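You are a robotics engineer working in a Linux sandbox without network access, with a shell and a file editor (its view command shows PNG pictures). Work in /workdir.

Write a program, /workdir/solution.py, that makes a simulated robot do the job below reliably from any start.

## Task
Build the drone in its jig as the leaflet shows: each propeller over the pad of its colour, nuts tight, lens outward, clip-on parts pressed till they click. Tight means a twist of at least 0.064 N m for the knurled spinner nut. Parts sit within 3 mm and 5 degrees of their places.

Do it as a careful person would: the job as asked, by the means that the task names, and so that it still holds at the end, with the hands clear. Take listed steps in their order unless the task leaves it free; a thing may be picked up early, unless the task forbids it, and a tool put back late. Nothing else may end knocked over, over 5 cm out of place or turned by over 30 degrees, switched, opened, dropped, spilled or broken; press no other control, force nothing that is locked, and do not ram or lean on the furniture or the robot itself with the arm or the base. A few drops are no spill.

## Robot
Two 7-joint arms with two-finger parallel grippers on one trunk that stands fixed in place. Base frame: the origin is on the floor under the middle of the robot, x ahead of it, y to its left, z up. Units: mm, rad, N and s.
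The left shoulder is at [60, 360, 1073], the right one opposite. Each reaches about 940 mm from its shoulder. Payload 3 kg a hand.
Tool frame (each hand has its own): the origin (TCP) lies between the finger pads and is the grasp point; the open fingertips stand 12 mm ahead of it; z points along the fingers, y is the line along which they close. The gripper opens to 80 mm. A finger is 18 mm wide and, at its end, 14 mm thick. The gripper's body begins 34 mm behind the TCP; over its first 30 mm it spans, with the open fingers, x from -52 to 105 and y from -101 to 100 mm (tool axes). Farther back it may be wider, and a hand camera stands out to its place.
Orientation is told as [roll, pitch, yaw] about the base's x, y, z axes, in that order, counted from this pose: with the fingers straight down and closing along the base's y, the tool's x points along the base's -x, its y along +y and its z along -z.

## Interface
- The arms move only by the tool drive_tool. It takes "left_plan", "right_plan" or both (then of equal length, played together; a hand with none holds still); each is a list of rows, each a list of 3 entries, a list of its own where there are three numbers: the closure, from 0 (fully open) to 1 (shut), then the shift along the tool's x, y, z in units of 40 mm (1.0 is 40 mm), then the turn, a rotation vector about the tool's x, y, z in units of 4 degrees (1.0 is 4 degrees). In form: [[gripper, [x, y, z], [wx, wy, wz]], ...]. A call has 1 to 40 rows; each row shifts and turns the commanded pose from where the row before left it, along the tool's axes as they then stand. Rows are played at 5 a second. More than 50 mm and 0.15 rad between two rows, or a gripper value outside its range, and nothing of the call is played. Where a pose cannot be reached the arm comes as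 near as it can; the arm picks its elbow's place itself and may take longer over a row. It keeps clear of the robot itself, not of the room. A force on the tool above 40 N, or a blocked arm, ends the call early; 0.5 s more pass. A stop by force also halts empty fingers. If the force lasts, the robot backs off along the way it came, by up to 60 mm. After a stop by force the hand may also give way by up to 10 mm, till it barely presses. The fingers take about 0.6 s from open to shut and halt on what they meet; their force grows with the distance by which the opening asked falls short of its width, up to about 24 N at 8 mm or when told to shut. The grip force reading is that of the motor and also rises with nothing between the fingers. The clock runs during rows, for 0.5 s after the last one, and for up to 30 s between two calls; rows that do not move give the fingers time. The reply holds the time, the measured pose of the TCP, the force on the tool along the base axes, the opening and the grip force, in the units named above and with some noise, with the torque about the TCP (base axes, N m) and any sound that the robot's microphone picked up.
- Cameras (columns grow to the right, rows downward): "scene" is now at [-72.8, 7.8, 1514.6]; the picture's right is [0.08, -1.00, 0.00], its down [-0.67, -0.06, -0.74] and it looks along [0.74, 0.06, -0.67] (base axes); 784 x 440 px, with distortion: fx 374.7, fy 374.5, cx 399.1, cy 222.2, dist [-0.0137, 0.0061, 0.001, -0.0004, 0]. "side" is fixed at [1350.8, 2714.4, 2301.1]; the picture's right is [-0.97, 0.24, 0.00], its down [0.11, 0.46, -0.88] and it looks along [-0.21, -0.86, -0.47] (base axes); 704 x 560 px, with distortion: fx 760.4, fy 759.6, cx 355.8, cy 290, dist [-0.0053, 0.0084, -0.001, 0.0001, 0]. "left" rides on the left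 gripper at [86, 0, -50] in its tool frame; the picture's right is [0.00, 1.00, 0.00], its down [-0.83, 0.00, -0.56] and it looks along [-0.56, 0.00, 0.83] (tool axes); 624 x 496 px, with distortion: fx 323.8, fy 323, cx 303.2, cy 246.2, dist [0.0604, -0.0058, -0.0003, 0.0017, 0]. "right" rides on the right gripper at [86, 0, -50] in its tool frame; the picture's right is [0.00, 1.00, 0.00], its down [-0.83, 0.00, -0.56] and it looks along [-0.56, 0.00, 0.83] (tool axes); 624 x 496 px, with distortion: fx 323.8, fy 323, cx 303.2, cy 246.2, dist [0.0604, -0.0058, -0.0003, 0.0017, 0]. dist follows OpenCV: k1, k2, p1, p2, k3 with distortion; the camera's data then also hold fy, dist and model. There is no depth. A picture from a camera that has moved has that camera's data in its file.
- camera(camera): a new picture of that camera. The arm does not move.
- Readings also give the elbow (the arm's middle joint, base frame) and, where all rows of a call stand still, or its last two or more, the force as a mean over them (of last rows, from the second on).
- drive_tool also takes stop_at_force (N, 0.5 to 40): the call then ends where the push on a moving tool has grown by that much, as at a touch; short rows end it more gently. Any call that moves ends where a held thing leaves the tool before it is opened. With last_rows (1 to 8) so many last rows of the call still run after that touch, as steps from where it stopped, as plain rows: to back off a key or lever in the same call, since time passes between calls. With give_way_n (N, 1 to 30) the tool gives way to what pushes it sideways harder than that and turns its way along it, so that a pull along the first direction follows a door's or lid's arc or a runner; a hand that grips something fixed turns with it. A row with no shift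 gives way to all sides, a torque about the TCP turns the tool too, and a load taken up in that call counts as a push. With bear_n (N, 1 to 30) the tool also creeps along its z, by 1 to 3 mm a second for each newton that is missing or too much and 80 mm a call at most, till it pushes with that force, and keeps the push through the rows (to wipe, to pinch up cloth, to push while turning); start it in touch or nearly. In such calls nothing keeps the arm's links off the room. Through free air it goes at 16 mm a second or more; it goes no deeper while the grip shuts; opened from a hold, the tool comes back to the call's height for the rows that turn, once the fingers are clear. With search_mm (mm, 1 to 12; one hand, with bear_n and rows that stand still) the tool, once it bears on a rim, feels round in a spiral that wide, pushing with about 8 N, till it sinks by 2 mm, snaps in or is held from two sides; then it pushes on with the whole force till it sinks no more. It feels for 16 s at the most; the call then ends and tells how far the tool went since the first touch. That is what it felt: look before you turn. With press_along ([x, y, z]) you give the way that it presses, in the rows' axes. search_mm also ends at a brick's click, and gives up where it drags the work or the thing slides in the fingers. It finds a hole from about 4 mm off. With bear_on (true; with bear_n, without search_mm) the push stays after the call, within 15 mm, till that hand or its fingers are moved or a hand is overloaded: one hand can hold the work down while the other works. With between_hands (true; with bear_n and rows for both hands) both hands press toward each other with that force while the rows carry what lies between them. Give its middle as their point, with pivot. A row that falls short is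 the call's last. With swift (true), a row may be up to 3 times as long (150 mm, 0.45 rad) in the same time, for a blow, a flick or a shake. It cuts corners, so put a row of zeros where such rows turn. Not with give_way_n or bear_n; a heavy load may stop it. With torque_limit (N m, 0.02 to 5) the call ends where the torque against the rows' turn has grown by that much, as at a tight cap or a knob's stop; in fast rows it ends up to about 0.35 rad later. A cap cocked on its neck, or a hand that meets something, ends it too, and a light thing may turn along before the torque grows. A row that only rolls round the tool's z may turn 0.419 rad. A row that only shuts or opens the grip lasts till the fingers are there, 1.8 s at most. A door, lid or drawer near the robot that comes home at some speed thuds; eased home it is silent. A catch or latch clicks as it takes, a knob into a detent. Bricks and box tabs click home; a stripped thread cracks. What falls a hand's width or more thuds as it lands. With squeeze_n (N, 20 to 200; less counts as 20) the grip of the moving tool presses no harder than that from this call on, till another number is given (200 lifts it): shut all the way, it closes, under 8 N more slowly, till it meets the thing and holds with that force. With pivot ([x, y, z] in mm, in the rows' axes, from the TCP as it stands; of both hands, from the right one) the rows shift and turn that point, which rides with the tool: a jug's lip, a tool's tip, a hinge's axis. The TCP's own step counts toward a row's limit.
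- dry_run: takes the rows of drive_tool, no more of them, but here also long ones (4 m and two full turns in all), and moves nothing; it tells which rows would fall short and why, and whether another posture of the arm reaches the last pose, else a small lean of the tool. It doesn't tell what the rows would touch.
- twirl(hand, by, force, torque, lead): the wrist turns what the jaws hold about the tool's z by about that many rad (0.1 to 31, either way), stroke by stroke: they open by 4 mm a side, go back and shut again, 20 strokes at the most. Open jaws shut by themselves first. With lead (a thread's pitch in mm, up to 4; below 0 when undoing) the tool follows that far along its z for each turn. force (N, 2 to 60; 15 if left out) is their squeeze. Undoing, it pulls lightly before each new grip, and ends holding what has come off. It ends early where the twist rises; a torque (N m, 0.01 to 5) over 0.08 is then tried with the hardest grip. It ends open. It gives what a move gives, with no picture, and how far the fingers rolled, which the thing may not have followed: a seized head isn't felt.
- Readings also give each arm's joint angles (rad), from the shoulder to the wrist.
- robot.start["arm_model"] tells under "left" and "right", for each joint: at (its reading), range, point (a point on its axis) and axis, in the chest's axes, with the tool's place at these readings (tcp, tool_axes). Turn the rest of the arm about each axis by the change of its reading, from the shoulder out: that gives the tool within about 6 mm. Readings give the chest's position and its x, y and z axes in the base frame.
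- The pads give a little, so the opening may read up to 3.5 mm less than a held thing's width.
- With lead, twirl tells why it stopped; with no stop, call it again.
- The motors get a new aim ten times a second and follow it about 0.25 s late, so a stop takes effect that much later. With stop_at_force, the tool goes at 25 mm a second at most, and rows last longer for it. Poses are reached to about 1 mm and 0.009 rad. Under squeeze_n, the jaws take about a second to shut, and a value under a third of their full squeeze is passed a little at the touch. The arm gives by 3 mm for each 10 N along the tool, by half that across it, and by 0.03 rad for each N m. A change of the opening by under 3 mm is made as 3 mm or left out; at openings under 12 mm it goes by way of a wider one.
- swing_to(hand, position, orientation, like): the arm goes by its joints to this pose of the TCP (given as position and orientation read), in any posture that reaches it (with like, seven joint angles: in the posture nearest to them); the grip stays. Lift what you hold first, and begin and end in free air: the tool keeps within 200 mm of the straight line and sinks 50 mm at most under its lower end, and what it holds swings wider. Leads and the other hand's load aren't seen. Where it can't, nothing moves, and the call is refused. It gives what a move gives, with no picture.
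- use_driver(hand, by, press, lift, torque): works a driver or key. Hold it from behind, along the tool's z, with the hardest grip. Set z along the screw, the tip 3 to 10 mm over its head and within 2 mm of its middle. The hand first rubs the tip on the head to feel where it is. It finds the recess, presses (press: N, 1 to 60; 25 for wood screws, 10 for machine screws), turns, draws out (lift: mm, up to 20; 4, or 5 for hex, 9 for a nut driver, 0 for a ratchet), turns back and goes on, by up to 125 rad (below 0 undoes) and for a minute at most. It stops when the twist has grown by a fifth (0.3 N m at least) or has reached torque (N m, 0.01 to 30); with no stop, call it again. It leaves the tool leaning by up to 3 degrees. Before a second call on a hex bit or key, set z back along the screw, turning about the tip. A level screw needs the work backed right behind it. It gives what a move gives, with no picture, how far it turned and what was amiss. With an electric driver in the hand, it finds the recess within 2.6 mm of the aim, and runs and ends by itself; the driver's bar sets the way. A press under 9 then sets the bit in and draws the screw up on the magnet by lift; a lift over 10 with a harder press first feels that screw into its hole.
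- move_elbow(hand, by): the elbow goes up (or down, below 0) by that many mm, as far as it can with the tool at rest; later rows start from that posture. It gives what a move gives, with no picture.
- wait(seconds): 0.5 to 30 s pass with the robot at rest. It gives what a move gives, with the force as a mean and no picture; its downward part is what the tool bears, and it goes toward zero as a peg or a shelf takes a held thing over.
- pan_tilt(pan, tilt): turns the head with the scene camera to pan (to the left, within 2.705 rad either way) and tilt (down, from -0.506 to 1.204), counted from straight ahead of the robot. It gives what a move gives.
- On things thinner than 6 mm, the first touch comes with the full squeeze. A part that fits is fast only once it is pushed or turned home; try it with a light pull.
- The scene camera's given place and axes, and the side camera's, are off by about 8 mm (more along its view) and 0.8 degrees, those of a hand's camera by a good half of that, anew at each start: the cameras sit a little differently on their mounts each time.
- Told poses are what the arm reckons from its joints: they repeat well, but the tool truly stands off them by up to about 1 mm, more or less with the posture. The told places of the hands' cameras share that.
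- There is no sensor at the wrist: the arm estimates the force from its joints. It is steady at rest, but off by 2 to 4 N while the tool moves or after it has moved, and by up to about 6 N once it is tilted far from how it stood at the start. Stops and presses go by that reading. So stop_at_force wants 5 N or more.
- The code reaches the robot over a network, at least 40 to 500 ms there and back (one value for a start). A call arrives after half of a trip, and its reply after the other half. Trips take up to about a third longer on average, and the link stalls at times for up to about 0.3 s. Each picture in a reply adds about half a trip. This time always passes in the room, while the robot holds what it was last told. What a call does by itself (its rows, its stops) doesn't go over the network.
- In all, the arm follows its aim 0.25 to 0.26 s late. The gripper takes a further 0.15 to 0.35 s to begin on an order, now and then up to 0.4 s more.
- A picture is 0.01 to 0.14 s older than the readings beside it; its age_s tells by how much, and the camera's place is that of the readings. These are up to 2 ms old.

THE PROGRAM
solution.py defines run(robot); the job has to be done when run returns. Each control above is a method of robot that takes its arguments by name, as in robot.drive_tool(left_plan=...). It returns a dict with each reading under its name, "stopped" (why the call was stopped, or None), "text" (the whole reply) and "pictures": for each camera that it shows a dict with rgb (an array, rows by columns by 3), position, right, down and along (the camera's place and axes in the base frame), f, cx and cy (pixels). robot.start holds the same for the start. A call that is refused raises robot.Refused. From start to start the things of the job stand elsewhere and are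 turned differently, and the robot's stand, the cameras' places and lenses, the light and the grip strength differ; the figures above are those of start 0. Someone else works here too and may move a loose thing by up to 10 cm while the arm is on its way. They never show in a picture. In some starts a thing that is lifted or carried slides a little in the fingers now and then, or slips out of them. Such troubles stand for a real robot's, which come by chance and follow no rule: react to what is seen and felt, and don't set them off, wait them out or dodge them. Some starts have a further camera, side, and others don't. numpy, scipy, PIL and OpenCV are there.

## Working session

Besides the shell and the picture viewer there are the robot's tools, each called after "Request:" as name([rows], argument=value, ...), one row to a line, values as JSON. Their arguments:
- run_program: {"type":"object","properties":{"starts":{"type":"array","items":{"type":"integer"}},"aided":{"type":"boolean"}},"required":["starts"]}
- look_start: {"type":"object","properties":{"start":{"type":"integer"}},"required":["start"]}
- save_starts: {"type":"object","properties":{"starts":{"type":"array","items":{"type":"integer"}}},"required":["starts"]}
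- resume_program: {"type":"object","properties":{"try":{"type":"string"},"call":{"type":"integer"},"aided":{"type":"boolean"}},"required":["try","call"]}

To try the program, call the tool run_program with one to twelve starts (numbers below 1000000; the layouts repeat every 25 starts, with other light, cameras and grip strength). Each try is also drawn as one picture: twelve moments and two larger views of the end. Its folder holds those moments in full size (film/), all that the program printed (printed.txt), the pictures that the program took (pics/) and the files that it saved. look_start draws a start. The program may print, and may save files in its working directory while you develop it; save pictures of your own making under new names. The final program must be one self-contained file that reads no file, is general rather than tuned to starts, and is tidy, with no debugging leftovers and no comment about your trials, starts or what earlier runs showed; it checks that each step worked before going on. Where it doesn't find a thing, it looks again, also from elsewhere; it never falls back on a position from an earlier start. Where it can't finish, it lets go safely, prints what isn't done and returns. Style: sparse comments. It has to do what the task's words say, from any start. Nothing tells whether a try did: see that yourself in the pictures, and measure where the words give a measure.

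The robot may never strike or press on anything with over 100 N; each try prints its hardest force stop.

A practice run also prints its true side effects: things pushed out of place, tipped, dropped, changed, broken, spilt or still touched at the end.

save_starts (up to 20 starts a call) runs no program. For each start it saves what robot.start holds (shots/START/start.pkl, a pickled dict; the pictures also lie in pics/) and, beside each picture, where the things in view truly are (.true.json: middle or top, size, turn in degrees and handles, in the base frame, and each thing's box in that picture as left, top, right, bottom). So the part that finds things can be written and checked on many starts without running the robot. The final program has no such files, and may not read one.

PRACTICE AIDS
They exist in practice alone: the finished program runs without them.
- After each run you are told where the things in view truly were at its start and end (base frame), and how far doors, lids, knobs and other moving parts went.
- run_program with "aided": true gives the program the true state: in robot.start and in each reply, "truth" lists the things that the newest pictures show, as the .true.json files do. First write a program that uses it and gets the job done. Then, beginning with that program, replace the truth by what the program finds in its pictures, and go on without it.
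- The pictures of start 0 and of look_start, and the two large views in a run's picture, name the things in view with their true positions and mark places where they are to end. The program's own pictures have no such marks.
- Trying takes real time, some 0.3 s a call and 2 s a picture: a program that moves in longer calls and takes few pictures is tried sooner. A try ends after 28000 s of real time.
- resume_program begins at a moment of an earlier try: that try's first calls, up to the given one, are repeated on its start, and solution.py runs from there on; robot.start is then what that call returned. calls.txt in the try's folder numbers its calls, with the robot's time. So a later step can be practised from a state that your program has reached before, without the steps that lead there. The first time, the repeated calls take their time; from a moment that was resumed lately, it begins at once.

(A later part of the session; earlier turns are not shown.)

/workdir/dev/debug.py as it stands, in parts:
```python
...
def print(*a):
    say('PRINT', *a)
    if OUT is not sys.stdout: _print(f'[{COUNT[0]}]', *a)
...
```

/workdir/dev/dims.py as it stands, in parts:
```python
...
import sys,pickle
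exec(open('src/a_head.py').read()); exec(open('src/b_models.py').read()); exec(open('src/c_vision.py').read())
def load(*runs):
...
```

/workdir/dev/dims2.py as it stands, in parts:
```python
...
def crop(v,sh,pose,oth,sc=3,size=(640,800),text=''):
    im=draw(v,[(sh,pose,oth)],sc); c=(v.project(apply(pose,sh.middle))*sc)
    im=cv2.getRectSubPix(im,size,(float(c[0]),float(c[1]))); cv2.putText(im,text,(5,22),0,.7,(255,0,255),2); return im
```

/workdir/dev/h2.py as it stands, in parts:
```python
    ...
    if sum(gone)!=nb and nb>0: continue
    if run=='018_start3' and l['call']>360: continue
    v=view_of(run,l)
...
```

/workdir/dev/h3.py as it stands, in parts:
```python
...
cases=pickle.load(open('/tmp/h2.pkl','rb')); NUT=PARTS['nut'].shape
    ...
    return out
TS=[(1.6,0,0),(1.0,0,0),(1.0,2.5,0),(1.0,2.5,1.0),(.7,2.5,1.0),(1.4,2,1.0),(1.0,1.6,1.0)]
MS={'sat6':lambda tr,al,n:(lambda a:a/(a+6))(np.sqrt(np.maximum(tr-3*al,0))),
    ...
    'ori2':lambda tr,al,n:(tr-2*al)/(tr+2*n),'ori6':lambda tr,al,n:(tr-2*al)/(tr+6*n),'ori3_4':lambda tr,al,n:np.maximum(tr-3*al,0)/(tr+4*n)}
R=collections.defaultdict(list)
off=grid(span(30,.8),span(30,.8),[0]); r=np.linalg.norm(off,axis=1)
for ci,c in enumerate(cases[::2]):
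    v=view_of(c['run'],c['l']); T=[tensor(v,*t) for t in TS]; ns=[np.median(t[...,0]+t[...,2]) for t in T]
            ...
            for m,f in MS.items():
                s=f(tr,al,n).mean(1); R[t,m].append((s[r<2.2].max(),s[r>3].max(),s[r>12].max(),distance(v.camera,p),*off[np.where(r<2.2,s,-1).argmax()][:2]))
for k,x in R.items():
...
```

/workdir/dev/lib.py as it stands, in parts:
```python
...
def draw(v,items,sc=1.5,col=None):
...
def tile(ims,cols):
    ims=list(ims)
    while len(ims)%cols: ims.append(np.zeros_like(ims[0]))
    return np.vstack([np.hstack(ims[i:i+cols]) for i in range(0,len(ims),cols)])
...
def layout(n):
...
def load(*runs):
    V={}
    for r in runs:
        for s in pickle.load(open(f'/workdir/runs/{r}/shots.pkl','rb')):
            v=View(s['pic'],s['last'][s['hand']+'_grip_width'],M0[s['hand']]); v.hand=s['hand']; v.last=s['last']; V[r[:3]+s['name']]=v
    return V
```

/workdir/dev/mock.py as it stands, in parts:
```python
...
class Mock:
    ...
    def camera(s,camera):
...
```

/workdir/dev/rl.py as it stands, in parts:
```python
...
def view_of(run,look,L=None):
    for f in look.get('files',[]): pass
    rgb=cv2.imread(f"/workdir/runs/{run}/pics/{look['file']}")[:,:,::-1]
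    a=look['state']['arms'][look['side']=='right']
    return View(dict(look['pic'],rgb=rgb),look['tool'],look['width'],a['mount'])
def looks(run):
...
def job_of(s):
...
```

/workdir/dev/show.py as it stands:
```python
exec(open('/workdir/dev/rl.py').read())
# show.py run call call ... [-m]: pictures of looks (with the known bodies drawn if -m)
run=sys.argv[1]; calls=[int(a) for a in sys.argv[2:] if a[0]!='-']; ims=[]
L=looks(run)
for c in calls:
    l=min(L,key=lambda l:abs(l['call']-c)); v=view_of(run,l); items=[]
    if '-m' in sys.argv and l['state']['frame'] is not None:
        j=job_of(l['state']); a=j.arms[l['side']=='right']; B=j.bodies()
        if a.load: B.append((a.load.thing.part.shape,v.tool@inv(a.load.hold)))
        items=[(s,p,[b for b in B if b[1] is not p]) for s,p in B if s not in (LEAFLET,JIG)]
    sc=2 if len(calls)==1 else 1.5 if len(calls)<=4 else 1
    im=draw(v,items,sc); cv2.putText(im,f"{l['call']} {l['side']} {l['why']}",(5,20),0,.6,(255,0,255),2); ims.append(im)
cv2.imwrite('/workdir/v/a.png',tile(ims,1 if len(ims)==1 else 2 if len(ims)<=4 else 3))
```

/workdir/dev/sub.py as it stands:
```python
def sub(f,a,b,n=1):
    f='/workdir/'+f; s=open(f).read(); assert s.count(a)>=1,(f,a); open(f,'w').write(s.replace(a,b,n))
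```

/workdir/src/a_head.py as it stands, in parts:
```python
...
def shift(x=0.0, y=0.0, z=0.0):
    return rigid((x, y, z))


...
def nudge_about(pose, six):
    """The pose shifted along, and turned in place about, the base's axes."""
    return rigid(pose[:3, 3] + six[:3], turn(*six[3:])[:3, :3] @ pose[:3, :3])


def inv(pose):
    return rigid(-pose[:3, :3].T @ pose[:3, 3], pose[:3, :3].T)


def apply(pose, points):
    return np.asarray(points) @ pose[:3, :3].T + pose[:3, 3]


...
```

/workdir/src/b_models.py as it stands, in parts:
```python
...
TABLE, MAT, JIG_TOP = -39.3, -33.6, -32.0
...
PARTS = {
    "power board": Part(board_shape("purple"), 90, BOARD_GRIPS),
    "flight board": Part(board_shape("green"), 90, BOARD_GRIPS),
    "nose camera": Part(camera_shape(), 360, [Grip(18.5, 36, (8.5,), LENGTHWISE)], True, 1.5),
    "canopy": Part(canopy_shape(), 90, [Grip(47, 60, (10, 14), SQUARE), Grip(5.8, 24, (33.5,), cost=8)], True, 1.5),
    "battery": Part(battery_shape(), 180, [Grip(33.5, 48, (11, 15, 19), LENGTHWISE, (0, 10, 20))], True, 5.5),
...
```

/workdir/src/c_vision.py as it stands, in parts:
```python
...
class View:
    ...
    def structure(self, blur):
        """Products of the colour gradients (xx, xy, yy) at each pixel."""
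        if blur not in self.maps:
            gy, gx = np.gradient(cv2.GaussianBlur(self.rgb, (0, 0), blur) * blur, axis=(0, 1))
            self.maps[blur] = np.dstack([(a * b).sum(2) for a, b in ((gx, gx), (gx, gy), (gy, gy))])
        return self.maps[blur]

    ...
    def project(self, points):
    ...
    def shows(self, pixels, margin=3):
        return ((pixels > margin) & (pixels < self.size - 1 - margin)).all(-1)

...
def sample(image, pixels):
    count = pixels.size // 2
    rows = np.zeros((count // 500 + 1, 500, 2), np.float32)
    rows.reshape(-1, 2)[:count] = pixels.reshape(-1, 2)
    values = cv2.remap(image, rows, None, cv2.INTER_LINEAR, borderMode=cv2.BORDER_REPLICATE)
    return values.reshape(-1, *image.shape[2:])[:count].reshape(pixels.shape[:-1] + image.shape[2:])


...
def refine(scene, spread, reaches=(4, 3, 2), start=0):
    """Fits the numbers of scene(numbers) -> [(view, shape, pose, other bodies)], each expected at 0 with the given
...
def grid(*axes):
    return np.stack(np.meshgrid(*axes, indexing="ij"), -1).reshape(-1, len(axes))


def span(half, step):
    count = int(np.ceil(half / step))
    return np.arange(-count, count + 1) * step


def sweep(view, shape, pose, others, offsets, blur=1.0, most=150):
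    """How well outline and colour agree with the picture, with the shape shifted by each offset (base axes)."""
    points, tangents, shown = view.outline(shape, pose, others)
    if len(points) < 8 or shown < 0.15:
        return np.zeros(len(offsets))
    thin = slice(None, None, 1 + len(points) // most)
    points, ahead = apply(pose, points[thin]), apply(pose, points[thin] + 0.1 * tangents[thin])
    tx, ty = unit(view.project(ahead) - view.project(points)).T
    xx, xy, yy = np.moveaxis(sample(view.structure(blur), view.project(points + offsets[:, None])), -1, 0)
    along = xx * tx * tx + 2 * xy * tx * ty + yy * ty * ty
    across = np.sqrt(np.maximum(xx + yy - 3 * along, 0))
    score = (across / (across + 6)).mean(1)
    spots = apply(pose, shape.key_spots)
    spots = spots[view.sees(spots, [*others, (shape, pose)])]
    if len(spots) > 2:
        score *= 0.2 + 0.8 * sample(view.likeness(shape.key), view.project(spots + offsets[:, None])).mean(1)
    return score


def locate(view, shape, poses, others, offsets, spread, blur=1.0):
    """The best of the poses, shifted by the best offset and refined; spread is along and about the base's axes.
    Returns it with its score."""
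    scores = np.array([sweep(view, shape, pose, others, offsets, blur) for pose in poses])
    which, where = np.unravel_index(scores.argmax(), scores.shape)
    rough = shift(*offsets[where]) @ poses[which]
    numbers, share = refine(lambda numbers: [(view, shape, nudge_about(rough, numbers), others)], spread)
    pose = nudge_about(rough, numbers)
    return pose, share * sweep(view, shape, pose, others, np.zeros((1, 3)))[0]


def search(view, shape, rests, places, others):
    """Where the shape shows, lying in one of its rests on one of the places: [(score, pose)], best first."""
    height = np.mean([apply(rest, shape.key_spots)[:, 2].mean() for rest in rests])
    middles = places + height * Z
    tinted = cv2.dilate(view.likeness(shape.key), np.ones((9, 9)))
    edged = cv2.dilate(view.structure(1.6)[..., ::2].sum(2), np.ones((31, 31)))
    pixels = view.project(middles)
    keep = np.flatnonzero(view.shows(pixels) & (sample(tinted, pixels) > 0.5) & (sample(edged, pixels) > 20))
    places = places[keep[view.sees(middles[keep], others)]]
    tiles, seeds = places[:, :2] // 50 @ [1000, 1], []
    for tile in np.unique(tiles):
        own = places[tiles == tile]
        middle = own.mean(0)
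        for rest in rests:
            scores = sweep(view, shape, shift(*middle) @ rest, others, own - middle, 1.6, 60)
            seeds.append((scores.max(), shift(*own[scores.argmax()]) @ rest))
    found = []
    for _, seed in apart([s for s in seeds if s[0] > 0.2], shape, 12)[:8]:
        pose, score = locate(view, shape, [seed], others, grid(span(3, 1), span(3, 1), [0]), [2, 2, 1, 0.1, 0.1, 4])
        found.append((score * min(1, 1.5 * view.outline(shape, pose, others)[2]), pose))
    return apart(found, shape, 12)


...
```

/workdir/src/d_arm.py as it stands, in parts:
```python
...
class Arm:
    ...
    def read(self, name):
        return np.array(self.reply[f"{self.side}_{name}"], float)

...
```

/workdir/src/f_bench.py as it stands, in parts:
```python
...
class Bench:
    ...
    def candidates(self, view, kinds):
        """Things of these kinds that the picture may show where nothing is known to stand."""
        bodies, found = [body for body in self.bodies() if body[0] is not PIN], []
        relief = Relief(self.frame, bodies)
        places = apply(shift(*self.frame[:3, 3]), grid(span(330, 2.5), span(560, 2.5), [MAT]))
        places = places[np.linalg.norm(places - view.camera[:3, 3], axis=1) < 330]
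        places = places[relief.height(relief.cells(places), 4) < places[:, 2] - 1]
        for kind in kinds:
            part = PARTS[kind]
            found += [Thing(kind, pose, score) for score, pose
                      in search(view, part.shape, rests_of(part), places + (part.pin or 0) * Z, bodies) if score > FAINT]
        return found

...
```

```bash
cd /workdir; python3 - <<'EOF'
s=open('dev/h3.py').read()
s=s.replace("TS=[(1.6,0,0),(1.0,0,0),(1.0,2.5,0),(1.0,2.5,1.0),(.7,2.5,1.0),(1.4,2,1.0),(1.0,1.6,1.0)]","TS=[(1.0,2.5,0),(.7,2.5,0),(.7,2.,0),(.7,3.5,0),(1,2,0),(.5,3,0),(.7,2.5,.6)]")
s=s[:s.index("MS={")]+"""MS={'sat3':lambda tr,al,n:(lambda a:a/(a+3))(np.sqrt(np.maximum(tr-3*al,0))),
    'ori3':lambda tr,al,n:(tr-2*al)/(tr+3*n),'oriC':lambda tr,al,n:(tr-2*al)/(tr+1.),'oriD':lambda tr,al,n:(tr-2*al)/(tr+3.)}
"""+s[s.index("R=collections"):]
s=s.replace("cases[::2]","cases").replace("*off[np.where(r<2.2,s,-1).argmax()][:2]))","*off[s.argmax()][:2],ci,n,*p[:2,3]))")
s+="""
x=np.array(R[(.7,2.5,0),'ori3']); bad=x[x[:,0]<1.1*x[:,1]]; print(bad); ims=[]
for b in bad[:16]:
    c=cases[int(b[6])]; v=view_of(c['run'],c['l']); p=min(c['vis'],key=lambda p:np.linalg.norm(p[:2,3]-b[8:10]))
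    sc=b[3]/55; im=draw(v,[(NUT,shift(b[4],b[5])@p,[])],sc); q=v.project(apply(p,[0,0,10.]))*sc
    im=cv2.getRectSubPix(im,(400,400),(float(q[0]),float(q[1]))); cv2.putText(im,f"{c['run']} {c['l']['call']}",(5,20),0,.6,(255,0,255),2); ims.append(im)
cv2.imwrite('v/a.png',tile(ims,4))
"""
open('dev/h3.py','w').write(s)
EOF
time OMP_NUM_THREADS=1 python3 dev/h3.py
```

```text
((1.0, 2.5, 0), 'sat3') 166 wrong 10 ratio p5,p25,50 [0.97 1.18 1.29] true p2,10,50 [0.39 0.43 0.52] far p50,90,98 [0.28 0.37 0.48]
((1.0, 2.5, 0), 'ori3') 166 wrong 10 ratio p5,p25,50 [0.99 1.21 1.33] true p2,10,50 [0.44 0.49 0.58] far p50,90,98 [0.26 0.38 0.51]
((1.0, 2.5, 0), 'oriC') 166 wrong 10 ratio p5,p25,50 [0.98 1.19 1.31] true p2,10,50 [0.45 0.5  0.59] far p50,90,98 [0.28 0.37 0.54]
((1.0, 2.5, 0), 'oriD') 166 wrong 9 ratio p5,p25,50 [0.99 1.23 1.37] true p2,10,50 [0.41 0.47 0.56] far p50,90,98 [0.25 0.34 0.5 ]
((0.7, 2.5, 0), 'sat3') 166 wrong 9 ratio p5,p25,50 [1.01 1.27 1.4 ] true p2,10,50 [0.31 0.36 0.46] far p50,90,98 [0.23 0.31 0.4 ]
((0.7, 2.5, 0), 'ori3') 166 wrong 4 ratio p5,p25,50 [1.07 1.28 1.46] true p2,10,50 [0.42 0.48 0.56] far p50,90,98 [0.23 0.33 0.47]
((0.7, 2.5, 0), 'oriC') 166 wrong 4 ratio p5,p25,50 [1.07 1.3  1.44] true p2,10,50 [0.42 0.48 0.57] far p50,90,98 [0.24 0.33 0.47]
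((0.7, 2.5, 0), 'oriD') 166 wrong 6 ratio p5,p25,50 [1.08 1.37 1.52] true p2,10,50 [0.36 0.42 0.53] far p50,90,98 [0.21 0.3  0.43]
((0.7, 2.0, 0), 'sat3') 166 wrong 10 ratio p5,p25,50 [0.96 1.28 1.42] true p2,10,50 [0.26 0.31 0.41] far p50,90,98 [0.2  0.28 0.35]
((0.7, 2.0, 0), 'ori3') 166 wrong 4 ratio p5,p25,50 [1.09 1.31 1.47] true p2,10,50 [0.41 0.45 0.55] far p50,90,98 [0.22 0.31 0.46]
((0.7, 2.0, 0), 'oriC') 166 wrong 5 ratio p5,p25,50 [1.08 1.34 1.5 ] true p2,10,50 [0.39 0.44 0.55] far p50,90,98 [0.22 0.31 0.44]
((0.7, 2.0, 0), 'oriD') 166 wrong 7 ratio p5,p25,50 [1.05 1.41 1.59] true p2,10,50 [0.3  0.37 0.48] far p50,90,98 [0.19 0.28 0.39]
((0.7, 3.5, 0), 'sat3') 166 wrong 8 ratio p5,p25,50 [1.02 1.24 1.36] true p2,10,50 [0.36 0.42 0.51] far p50,90,98 [0.26 0.34 0.45]
((0.7, 3.5, 0), 'ori3') 166 wrong 6 ratio p5,p25,50 [1.06 1.27 1.41] true p2,10,50 [0.44 0.48 0.58] far p50,90,98 [0.24 0.36 0.49]
((0.7, 3.5, 0), 'oriC') 166 wrong 5 ratio p5,p25,50 [1.04 1.23 1.39] true p2,10,50 [0.45 0.51 0.59] far p50,90,98 [0.26 0.36 0.51]
((0.7, 3.5, 0), 'oriD') 166 wrong 7 ratio p5,p25,50 [1.06 1.3  1.47] true p2,10,50 [0.4  0.47 0.55] far p50,90,98 [0.23 0.33 0.48]
((1, 2, 0), 'sat3') 166 wrong 11 ratio p5,p25,50 [0.97 1.23 1.32] true p2,10,50 [0.34 0.39 0.48] far p50,90,98 [0.25 0.33 0.44]
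((1, 2, 0), 'ori3') 166 wrong 5 ratio p5,p25,50 [1.02 1.24 1.35] true p2,10,50 [0.44 0.48 0.57] far p50,90,98 [0.24 0.36 0.5 ]
((1, 2, 0), 'oriC') 166 wrong 6 ratio p5,p25,50 [1.03 1.23 1.37] true p2,10,50 [0.43 0.49 0.58] far p50,90,98 [0.26 0.36 0.5 ]
((1, 2, 0), 'oriD') 166 wrong 8 ratio p5,p25,50 [1.03 1.27 1.43] true p2,10,50 [0.38 0.45 0.54] far p50,90,98 [0.22 0.32 0.47]
((0.5, 3, 0), 'sat3') 166 wrong 10 ratio p5,p25,50 [0.97 1.3  1.45] true p2,10,50 [0.26 0.32 0.42] far p50,90,98 [0.2  0.28 0.36]
((0.5, 3, 0), 'ori3') 166 wrong 4 ratio p5,p25,50 [1.13 1.33 1.52] true p2,10,50 [0.39 0.44 0.54] far p50,90,98 [0.21 0.3  0.45]
((0.5, 3, 0), 'oriC') 166 wrong 5 ratio p5,p25,50 [1.11 1.35 1.52] true p2,10,50 [0.39 0.45 0.55] far p50,90,98 [0.22 0.31 0.44]
((0.5, 3, 0), 'oriD') 166 wrong 5 ratio p5,p25,50 [1.06 1.42 1.61] true p2,10,50 [0.31 0.38 0.49] far p50,90,98 [0.19 0.28 0.39]
((0.7, 2.5, 0.6), 'sat3') 166 wrong 10 ratio p5,p25,50 [0.96 1.2  1.33] true p2,10,50 [0.3  0.35 0.44] far p50,90,98 [0.22 0.31 0.41]
((0.7, 2.5, 0.6), 'ori3') 166 wrong 6 ratio p5,p25,50 [1.04 1.21 1.35] true p2,10,50 [0.41 0.45 0.54] far p50,90,98 [0.22 0.32 0.48]
((0.7, 2.5, 0.6), 'oriC') 166 wrong 5 ratio p5,p25,50 [1.03 1.22 1.34] true p2,10,50 [0.44 0.47 0.55] far p50,90,98 [0.23 0.32 0.48]
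((0.7, 2.5, 0.6), 'oriD') 166 wrong 7 ratio p5,p25,50 [1.04 1.28 1.43] true p2,10,50 [0.36 0.42 0.5 ] far p50,90,98 [0.2  0.3  0.45]
[[  0.53   0.53   0.24 294.77   1.6    0.8   20.     0.25 751.5  268.3 ]
 [  0.45   0.41   0.3  251.77   0.     0.    24.     0.19 612.5  293.3 ]
 [  0.37   0.6    0.23 213.53   0.     4.    35.     1.25 674.5  299.3 ]
 [  0.51   0.58   0.22 252.78  -1.6    2.4   35.     1.25 814.5  304.3 ]
 [  0.43   0.42   0.42 182.79   1.6    0.    45.     0.27 725.5  298.3 ]
 [  0.55   0.52   0.52 152.54   0.8    0.    61.     0.15 654.5  257.3 ]
 [  0.5    0.51   0.51 152.21 -24.8    4.    62.     0.15 654.5  257.3 ]
 [  0.59   0.54   0.28 285.88   2.4    0.8   75.     0.25 614.5  299.3 ]
 [  0.56   0.53   0.25 294.83   1.6    1.6   76.     0.25 751.5  268.3 ]
 [  0.45   0.43   0.43 155.76   0.     0.8   94.     1.04 716.5  234.3 ]
 [  0.42   0.44   0.44 156.72  16.8   22.4   96.     1.11 856.5  240.3 ]]
real	0m34.030s
user	0m35.730s
sys	0m0.531s
```

View /workdir/v/a.png

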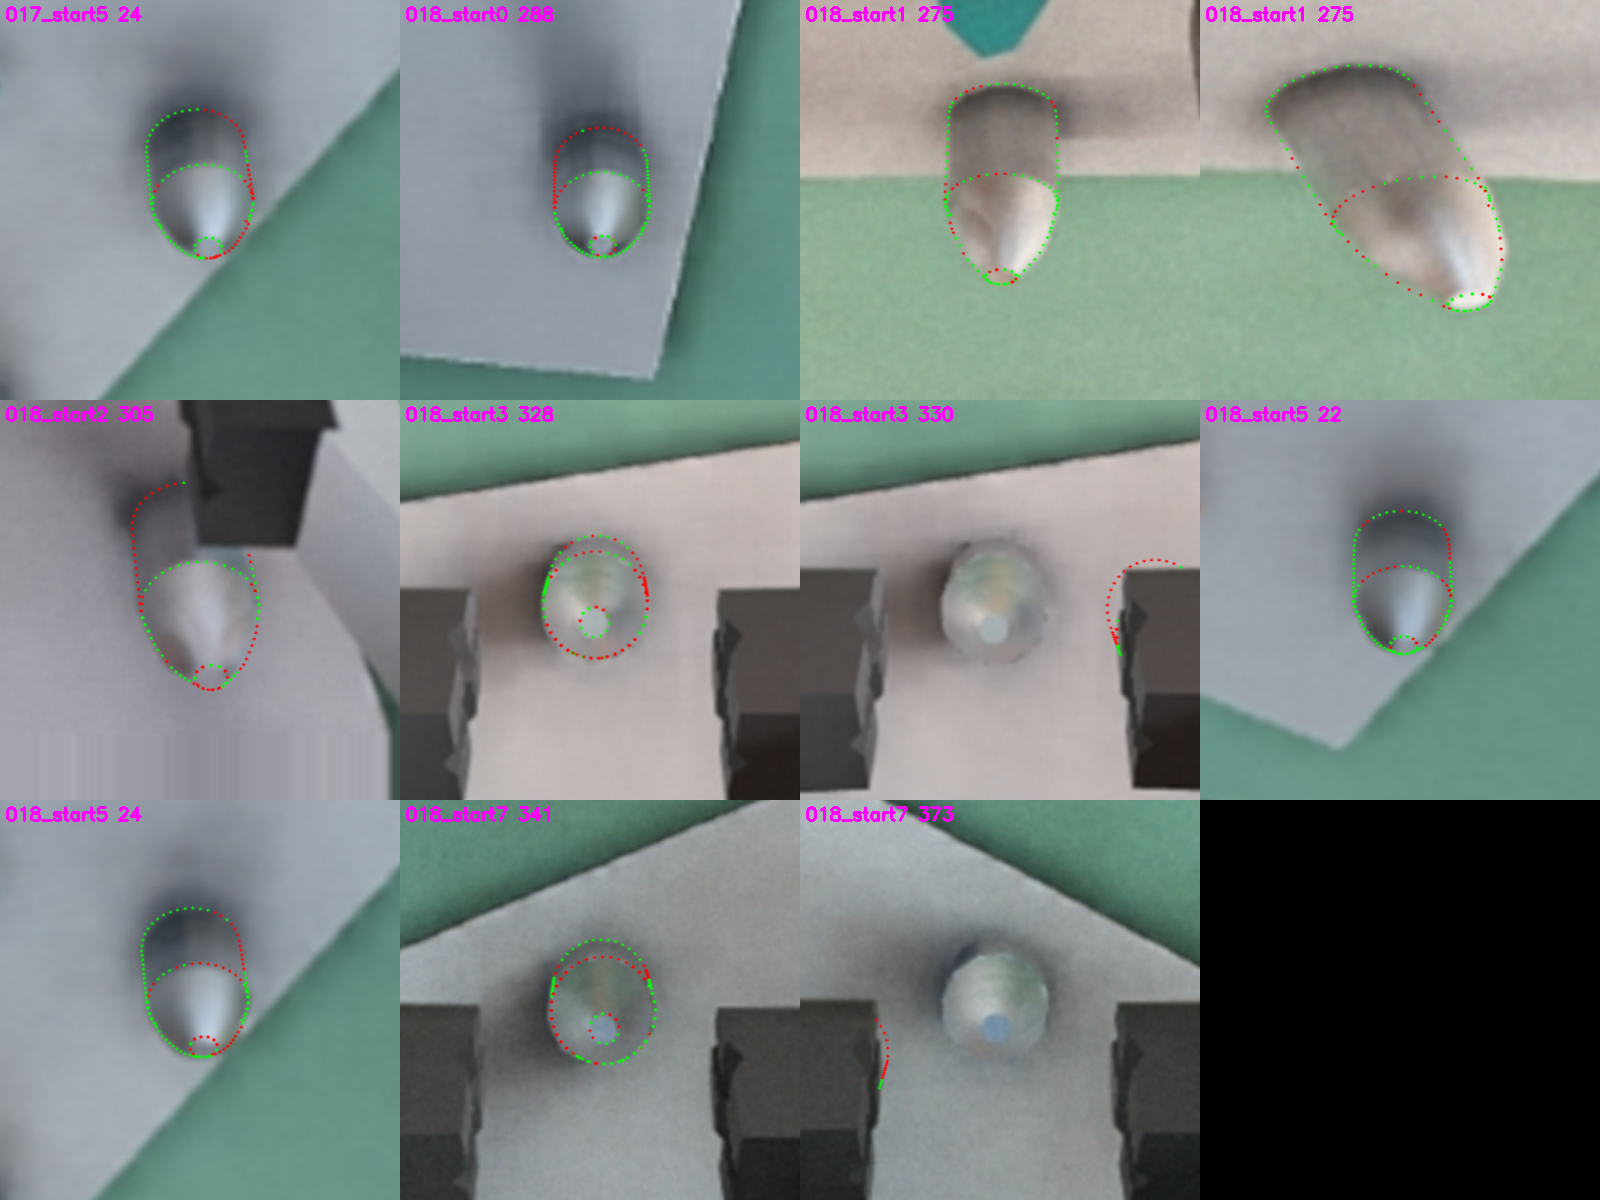

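```bash
cd /workdir; python3 - <<'EOF'
exec(open('dev/sub.py').read())
f='src/c_vision.py'
sub(f,'''        """Products of the colour gradients (xx, xy, yy) at each pixel."""
        if blur not in self.maps:
            gy, gx = np.gradient(cv2.GaussianBlur(self.rgb, (0, 0), blur) * blur, axis=(0, 1))
''','''        """Products of the colour gradients (xx, xy, yy) at each pixel, with soft shadows filtered out."""
        if blur not in self.maps:
            fine, coarse = (cv2.GaussianBlur(self.rgb, (0, 0), width) for width in (blur, 2.5 * blur))
            gy, gx = np.gradient((fine - coarse) * blur, axis=(0, 1))
''')
sub(f,'''    across = np.sqrt(np.maximum(xx + yy - 3 * along, 0))
    score = (across / (across + 6)).mean(1)
''','''    score = ((xx + yy - 2 * along) / (xx + yy + 1.5 * np.sqrt(xx + yy) + 0.2)).mean(1)
''')
sub(f,"def sweep(view, shape, pose, others, offsets, blur=1.0, most=150):","def sweep(view, shape, pose, others, offsets=np.zeros((1, 3)), blur=0.7, most=150):")
sub(f,'''    numbers, share = refine(lambda numbers: [(view, shape, nudge_about(rough, numbers), others)], spread)
    pose = nudge_about(rough, numbers)
    return pose, share * sweep(view, shape, pose, others, np.zeros((1, 3)))[0]
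''','''    numbers, _ = refine(lambda numbers: [(view, shape, nudge_about(rough, numbers), others)], spread)
    fits = [(pose, sweep(view, shape, pose, others)[0]) for pose in (nudge_about(rough, numbers), rough)]
    return fits[bool(fits[1][1] > 1.1 * fits[0][1])]
''')
sub(f,"edged = cv2.dilate(view.structure(1.6)[..., ::2].sum(2), np.ones((31, 31)))","edged = cv2.dilate(view.structure(1.1)[..., ::2].sum(2), np.ones((31, 31)))")
sub(f,"(sample(edged, pixels) > 20)","(sample(edged, pixels) > 8)")
sub(f,"own - middle, 1.6, 60)","own - middle, 1.1, 80)")
sub(f,"grid(span(3, 1), span(3, 1), [0]), [2, 2, 1, 0.1, 0.1, 4])","grid(span(3, 0.75), span(3, 0.75), [0]), [2, 2, 1, 0.1, 0.1, 4])")
sub(f,"def locate(view, shape, poses, others, offsets, spread, blur=1.0):","def locate(view, shape, poses, others, offsets, spread, blur=0.8):")
f='src/f_bench.py'
sub(f,"grid(span(330, 2.5), span(560, 2.5), [MAT])","grid(span(330, 2), span(560, 2), [MAT])")
EOF
cat > dev/h4.py <<'EOF'
exec(open('/workdir/dev/rl.py').read())
D=pickle.load(open('/tmp/h1.pkl','rb')); out=[]; part=int(sys.argv[1]); t0=time.time(); n=0; cnt=collections.Counter()
for i,(run,l) in enumerate(D):
    if l['why']!='look_at' or l['call']<22 or int(run[-1])%2!=part: continue
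    first=l['call']<31
    cnt[run]+=not first
    if not first and (cnt[run]>8 or run[:3]=='017'): continue
    j=job_of(l['state']); v=view_of(run,l); T=layout(int(run[-1])); n+=1
    if first: j.loose=[]
    for t in j.candidates(v,list(PARTS)):
        d,kk=min((np.linalg.norm((t.pose-p)[:2,3]),kk) for kk,p in T)
        out.append((run,l['call'],first,t.kind,t.score,d,kk,t.pose,i))
print(n,time.time()-t0); pickle.dump(out,open(f'/tmp/h4_{part}.pkl','wb'))
EOF
(OMP_NUM_THREADS=1 python3 dev/h4.py 0 & OMP_NUM_THREADS=1 python3 dev/h4.py 1; wait)
cat > dev/h5.py <<'EOF'
exec(open('/workdir/dev/rl.py').read())
O=sum((pickle.load(open(f'/tmp/h4_{p}.pkl','rb')) for p in (0,1)),[])
for kind in PARTS:
    best={}
    for o in O:
        if o[2] and o[3]==kind and o[6]==kind and o[5]<4: k=(o[0],*np.round(o[7][:2,3]/30)); best[k]=max(best.get(k,0),o[4])
    tp=np.array([o[4] for o in O if o[2] and o[3]==kind and o[6]==kind and o[5]<4])
    fp=sorted([(round(float(o[4]),2),o[0][2:3]+o[0][-1],o[1],o[6][:6] if o[5]<25 else '-') for o in O if o[3]==kind and not(o[6]==kind and o[5]<4)],reverse=True)
    print(kind,len(best),'tp best-of-views min',np.sort(list(best.values()))[:4],'all p5,50',np.percentile(tp,[5,50]),'\n    fp',fp[:7])
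EOF
python3 dev/h5.py
```

```text
47 111.05101180076599
56 126.10258221626282
power board 14 tp best-of-views min [0.63 0.64 0.66 0.68] all p5,50 [0.36 0.67] 
    fp []
flight board 14 tp best-of-views min [0.62 0.64 0.65 0.65] all p5,50 [0.28 0.66] 
    fp [(0.19, '71', 27, 'flight')]
nose camera 14 tp best-of-views min [0.48 0.48 0.48 0.5 ] all p5,50 [0.47 0.5 ] 
    fp [(0.14, '80', 29, 'nose c')]
canopy 14 tp best-of-views min [0.53 0.56 0.57 0.59] all p5,50 [0.51 0.6 ] 
    fp [(0.46, '85', 29, '-'), (0.46, '75', 29, '-'), (0.45, '72', 29, '-'), (0.44, '83', 29, '-'), (0.44, '82', 29, '-'), (0.43, '87', 29, '-'), (0.43, '73', 29, '-')]
battery 14 tp best-of-views min [0.55 0.55 0.6  0.61] all p5,50 [0.55 0.69] 
    fp [(0.64, '86', 138, '-'), (0.23, '86', 29, 'batter'), (0.2, '72', 29, 'batter'), (0.17, '83', 29, 'batter'), (0.17, '74', 29, 'batter'), (0.17, '73', 29, '-'), (0.15, '86', 138, '-')]
motor 57 tp best-of-views min [0.54 0.58 0.59 0.61] all p5,50 [0.5  0.64] 
    fp [(0.49, '84', 29, 'motor'), (0.49, '74', 29, 'motor'), (0.44, '86', 275, '-'), (0.42, '86', 273, '-'), (0.37, '86', 269, '-'), (0.36, '85', 119, '-'), (0.35, '87', 27, '-')]
orange propeller 28 tp best-of-views min [0.7  0.7  0.7  0.71] all p5,50 [0.7  0.73] 
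    fp [(0.36, '84', 435, '-'), (0.35, '84', 423, '-'), (0.3, '86', 275, '-'), (0.29, '84', 27, '-'), (0.28, '84', 22, 'orange'), (0.28, '84', 22, 'orange'), (0.28, '83', 380, '-')]
teal propeller 30 tp best-of-views min [0.59 0.6  0.63 0.63] all p5,50 [0.6  0.66] 
    fp [(0.3, '85', 24, 'teal p'), (0.28, '75', 24, 'teal p'), (0.25, '84', 24, 'teal p'), (0.25, '80', 24, 'teal p'), (0.25, '74', 24, 'teal p'), (0.24, '87', 288, 'teal p'), (0.24, '87', 24, 'teal p')]
nut 56 tp best-of-views min [0.39 0.4  0.41 0.41] all p5,50 [0.4  0.49] 
    fp [(0.42, '75', 24, 'nut'), (0.38, '80', 288, '-'), (0.37, '84', 435, '-'), (0.37, '83', 378, '-'), (0.37, '83', 374, '-'), (0.36, '85', 400, '-'), (0.36, '85', 397, '-')]
puck 14 tp best-of-views min [0.72 0.73 0.74 0.74] all p5,50 [0.67 0.75] 
    fp [(0.44, '74', 29, 'puck'), (0.37, '80', 288, '-'), (0.29, '85', 392, '-'), (0.29, '81', 306, '-'), (0.28, '85', 392, '-'), (0.27, '84', 438, '-'), (0.27, '80', 294, '-')]
antenna 14 tp best-of-views min [0.56 0.56 0.57 0.58] all p5,50 [0.56 0.64] 
    fp [(0.7, '85', 119, 'flight'), (0.61, '83', 372, '-'), (0.6, '80', 292, '-'), (0.4, '83', 378, '-'), (0.35, '83', 29, 'motor'), (0.34, '73', 29, 'motor'), (0.3, '86', 27, 'motor')]
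```

```bash
cd /workdir; cat > dev/h6.py <<'EOF'
exec(open('/workdir/dev/dims2.py').read())
O=sum((pickle.load(open(f'/tmp/h4_{p}.pkl','rb')) for p in (0,1)),[]); D=pickle.load(open('/tmp/h1.pkl','rb')); ims=[]
for kind,n in (('canopy',2),('motor',5),('orange propeller',2),('puck',3),('antenna',4),('nut',14)):
    fp=sorted([o for o in O if o[3]==kind and not(o[6]==kind and o[5]<4)],key=lambda o:-o[4])[:n]
    for o in fp:
        run,l=D[o[8]]; v=view_of(run,l); ims.append(crop(v,PARTS[kind].shape,o[7],[],2.5,(300,300),f'{kind[:6]} {o[4]:.2f} {run[2]}{run[-1]} {o[1]}'))
cv2.imwrite('v/a.png',tile(ims,6))
EOF
OMP_NUM_THREADS=1 python3 dev/h6.py
```

```text
(no output)
```

View /workdir/v/a.png

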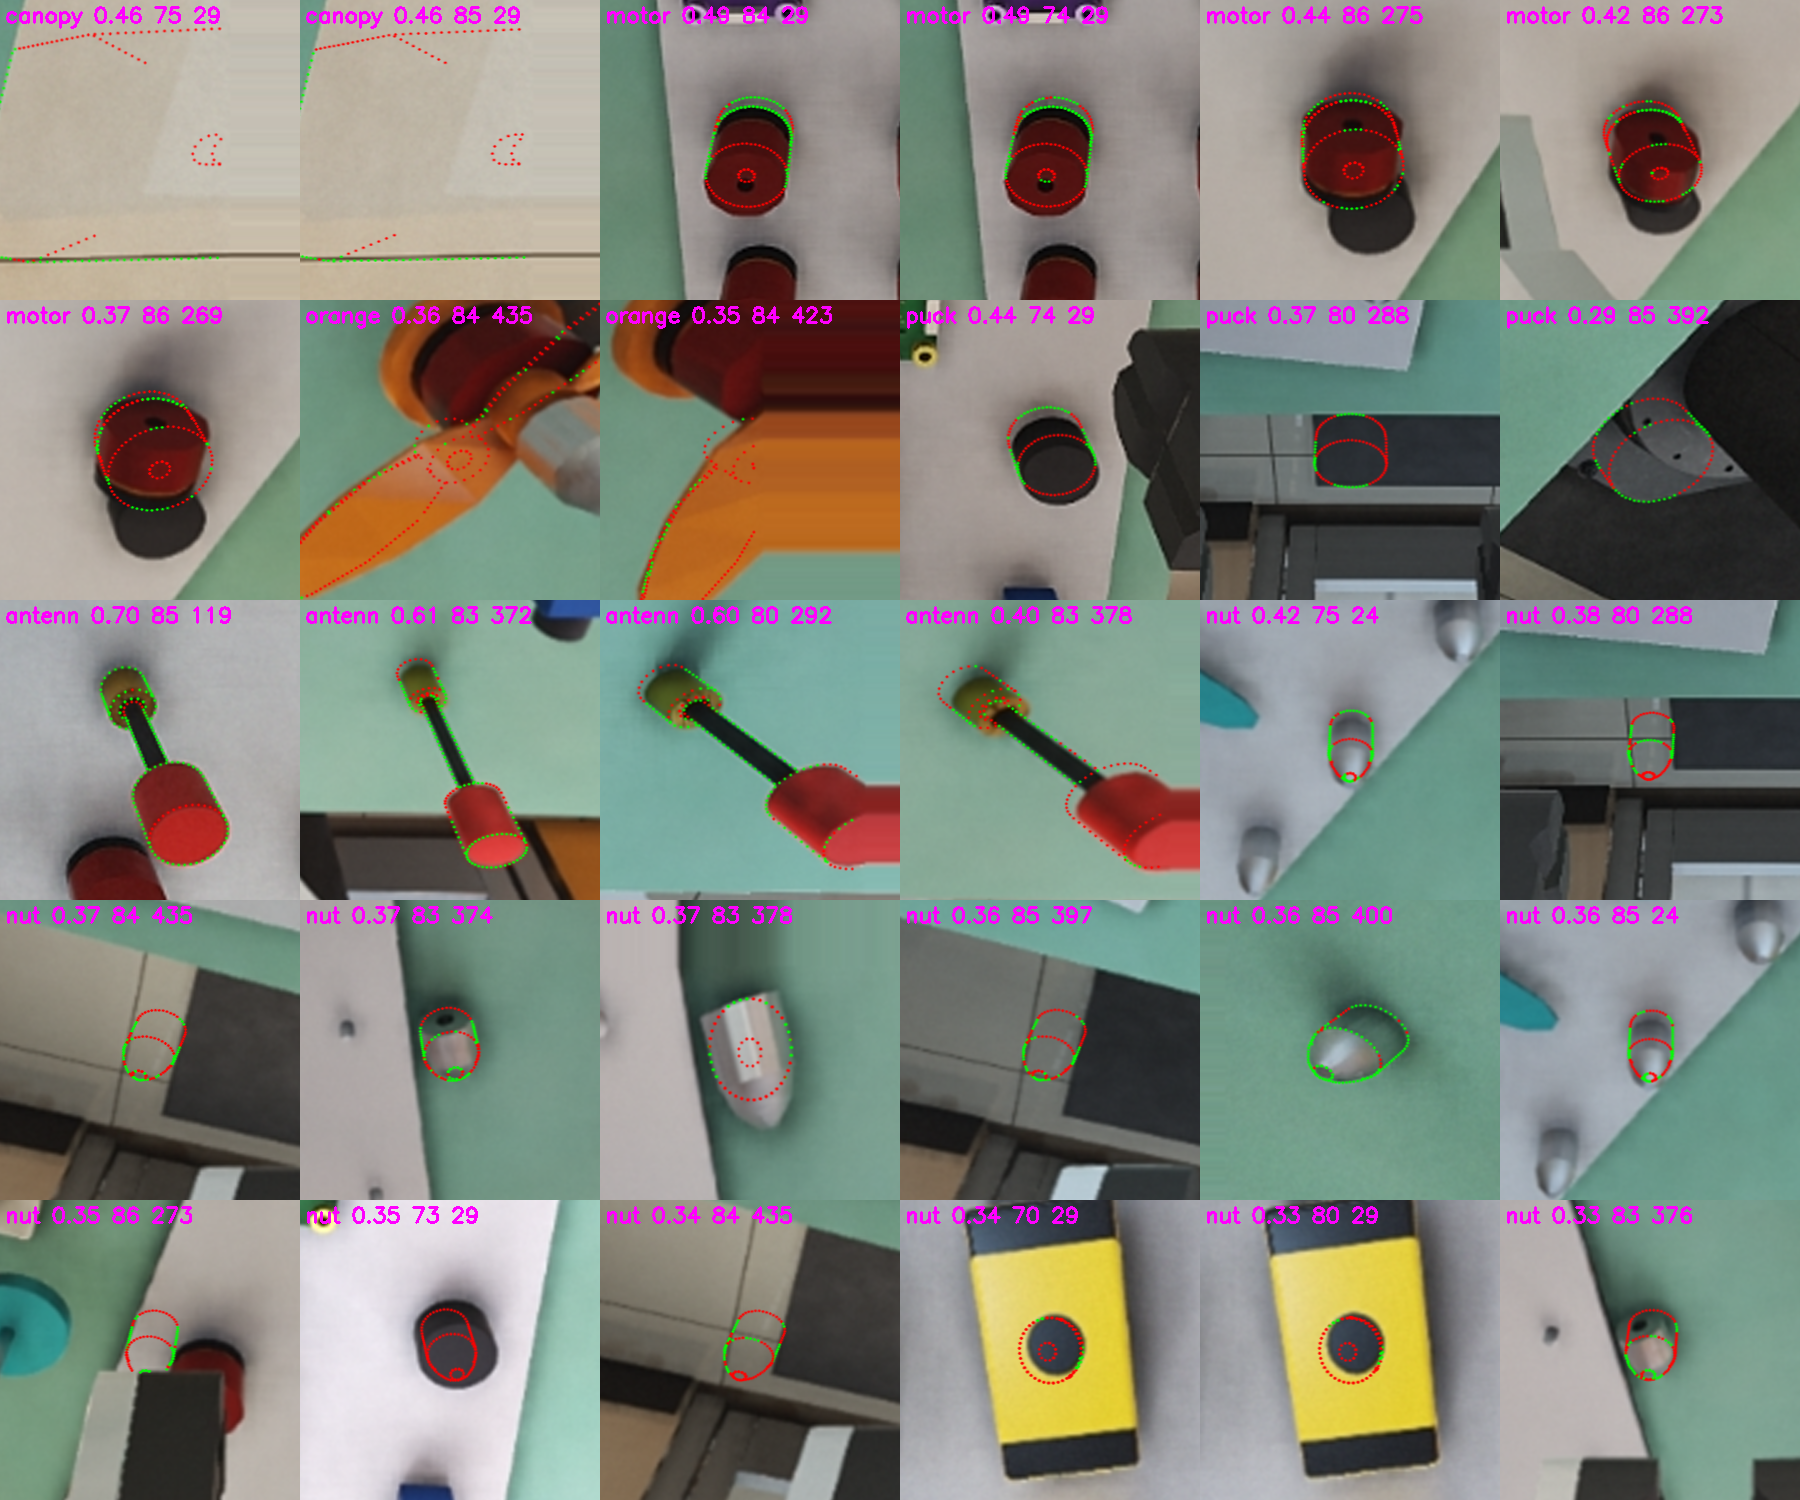

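```bash
cd /workdir; cat > dev/t14.py <<'EOF'
exec(open('/workdir/dev/rl.py').read())
ims=[]
for run in ('018_start3','018_start6'):
    L=[l for l in looks(run) if l['state']['frame'] is not None and l['call']>19 and l['why'] in('look_at',)]
    j=job_of(L[-1]['state']); xs=np.arange(330,-330,-1.); ys=np.arange(650,-650,-1.); P=apply(j.frame,grid(xs,ys,[TABLE]))
    out=np.zeros((len(P),3)); best=np.full(len(P),1e9)
    for l in L[:40]:
        v=view_of(run,l); px=v.project(P); d=np.linalg.norm(P-v.camera[:3,3],axis=1); loc=apply(inv(v.camera),P)
        ok=v.shows(px)&(loc[:,2]>.4*d)&(px[:,1]<300)&(d<best); out[ok]=sample(v.rgb,px[ok]); best[ok]=d[ok]
    im=out.reshape(len(xs),len(ys),3)[:,:,::-1].astype(np.uint8).copy()
    for x in range(-300,301,100): cv2.line(im,(0,330-x),(1300,330-x),(255,0,255),1); cv2.putText(im,str(x),(0,330-x),0,.5,(255,0,255))
    for y in range(-600,601,100): cv2.putText(im,'|'+str(y),(650-y,20),0,.5,(255,0,255))
    ims.append(im)
cv2.imwrite('v/b.png',np.vstack(ims))
EOF
OMP_NUM_THREADS=1 python3 dev/t14.py; python3 dev/show.py 018_start6 267 269 273 275
```

```text
(no output)
```

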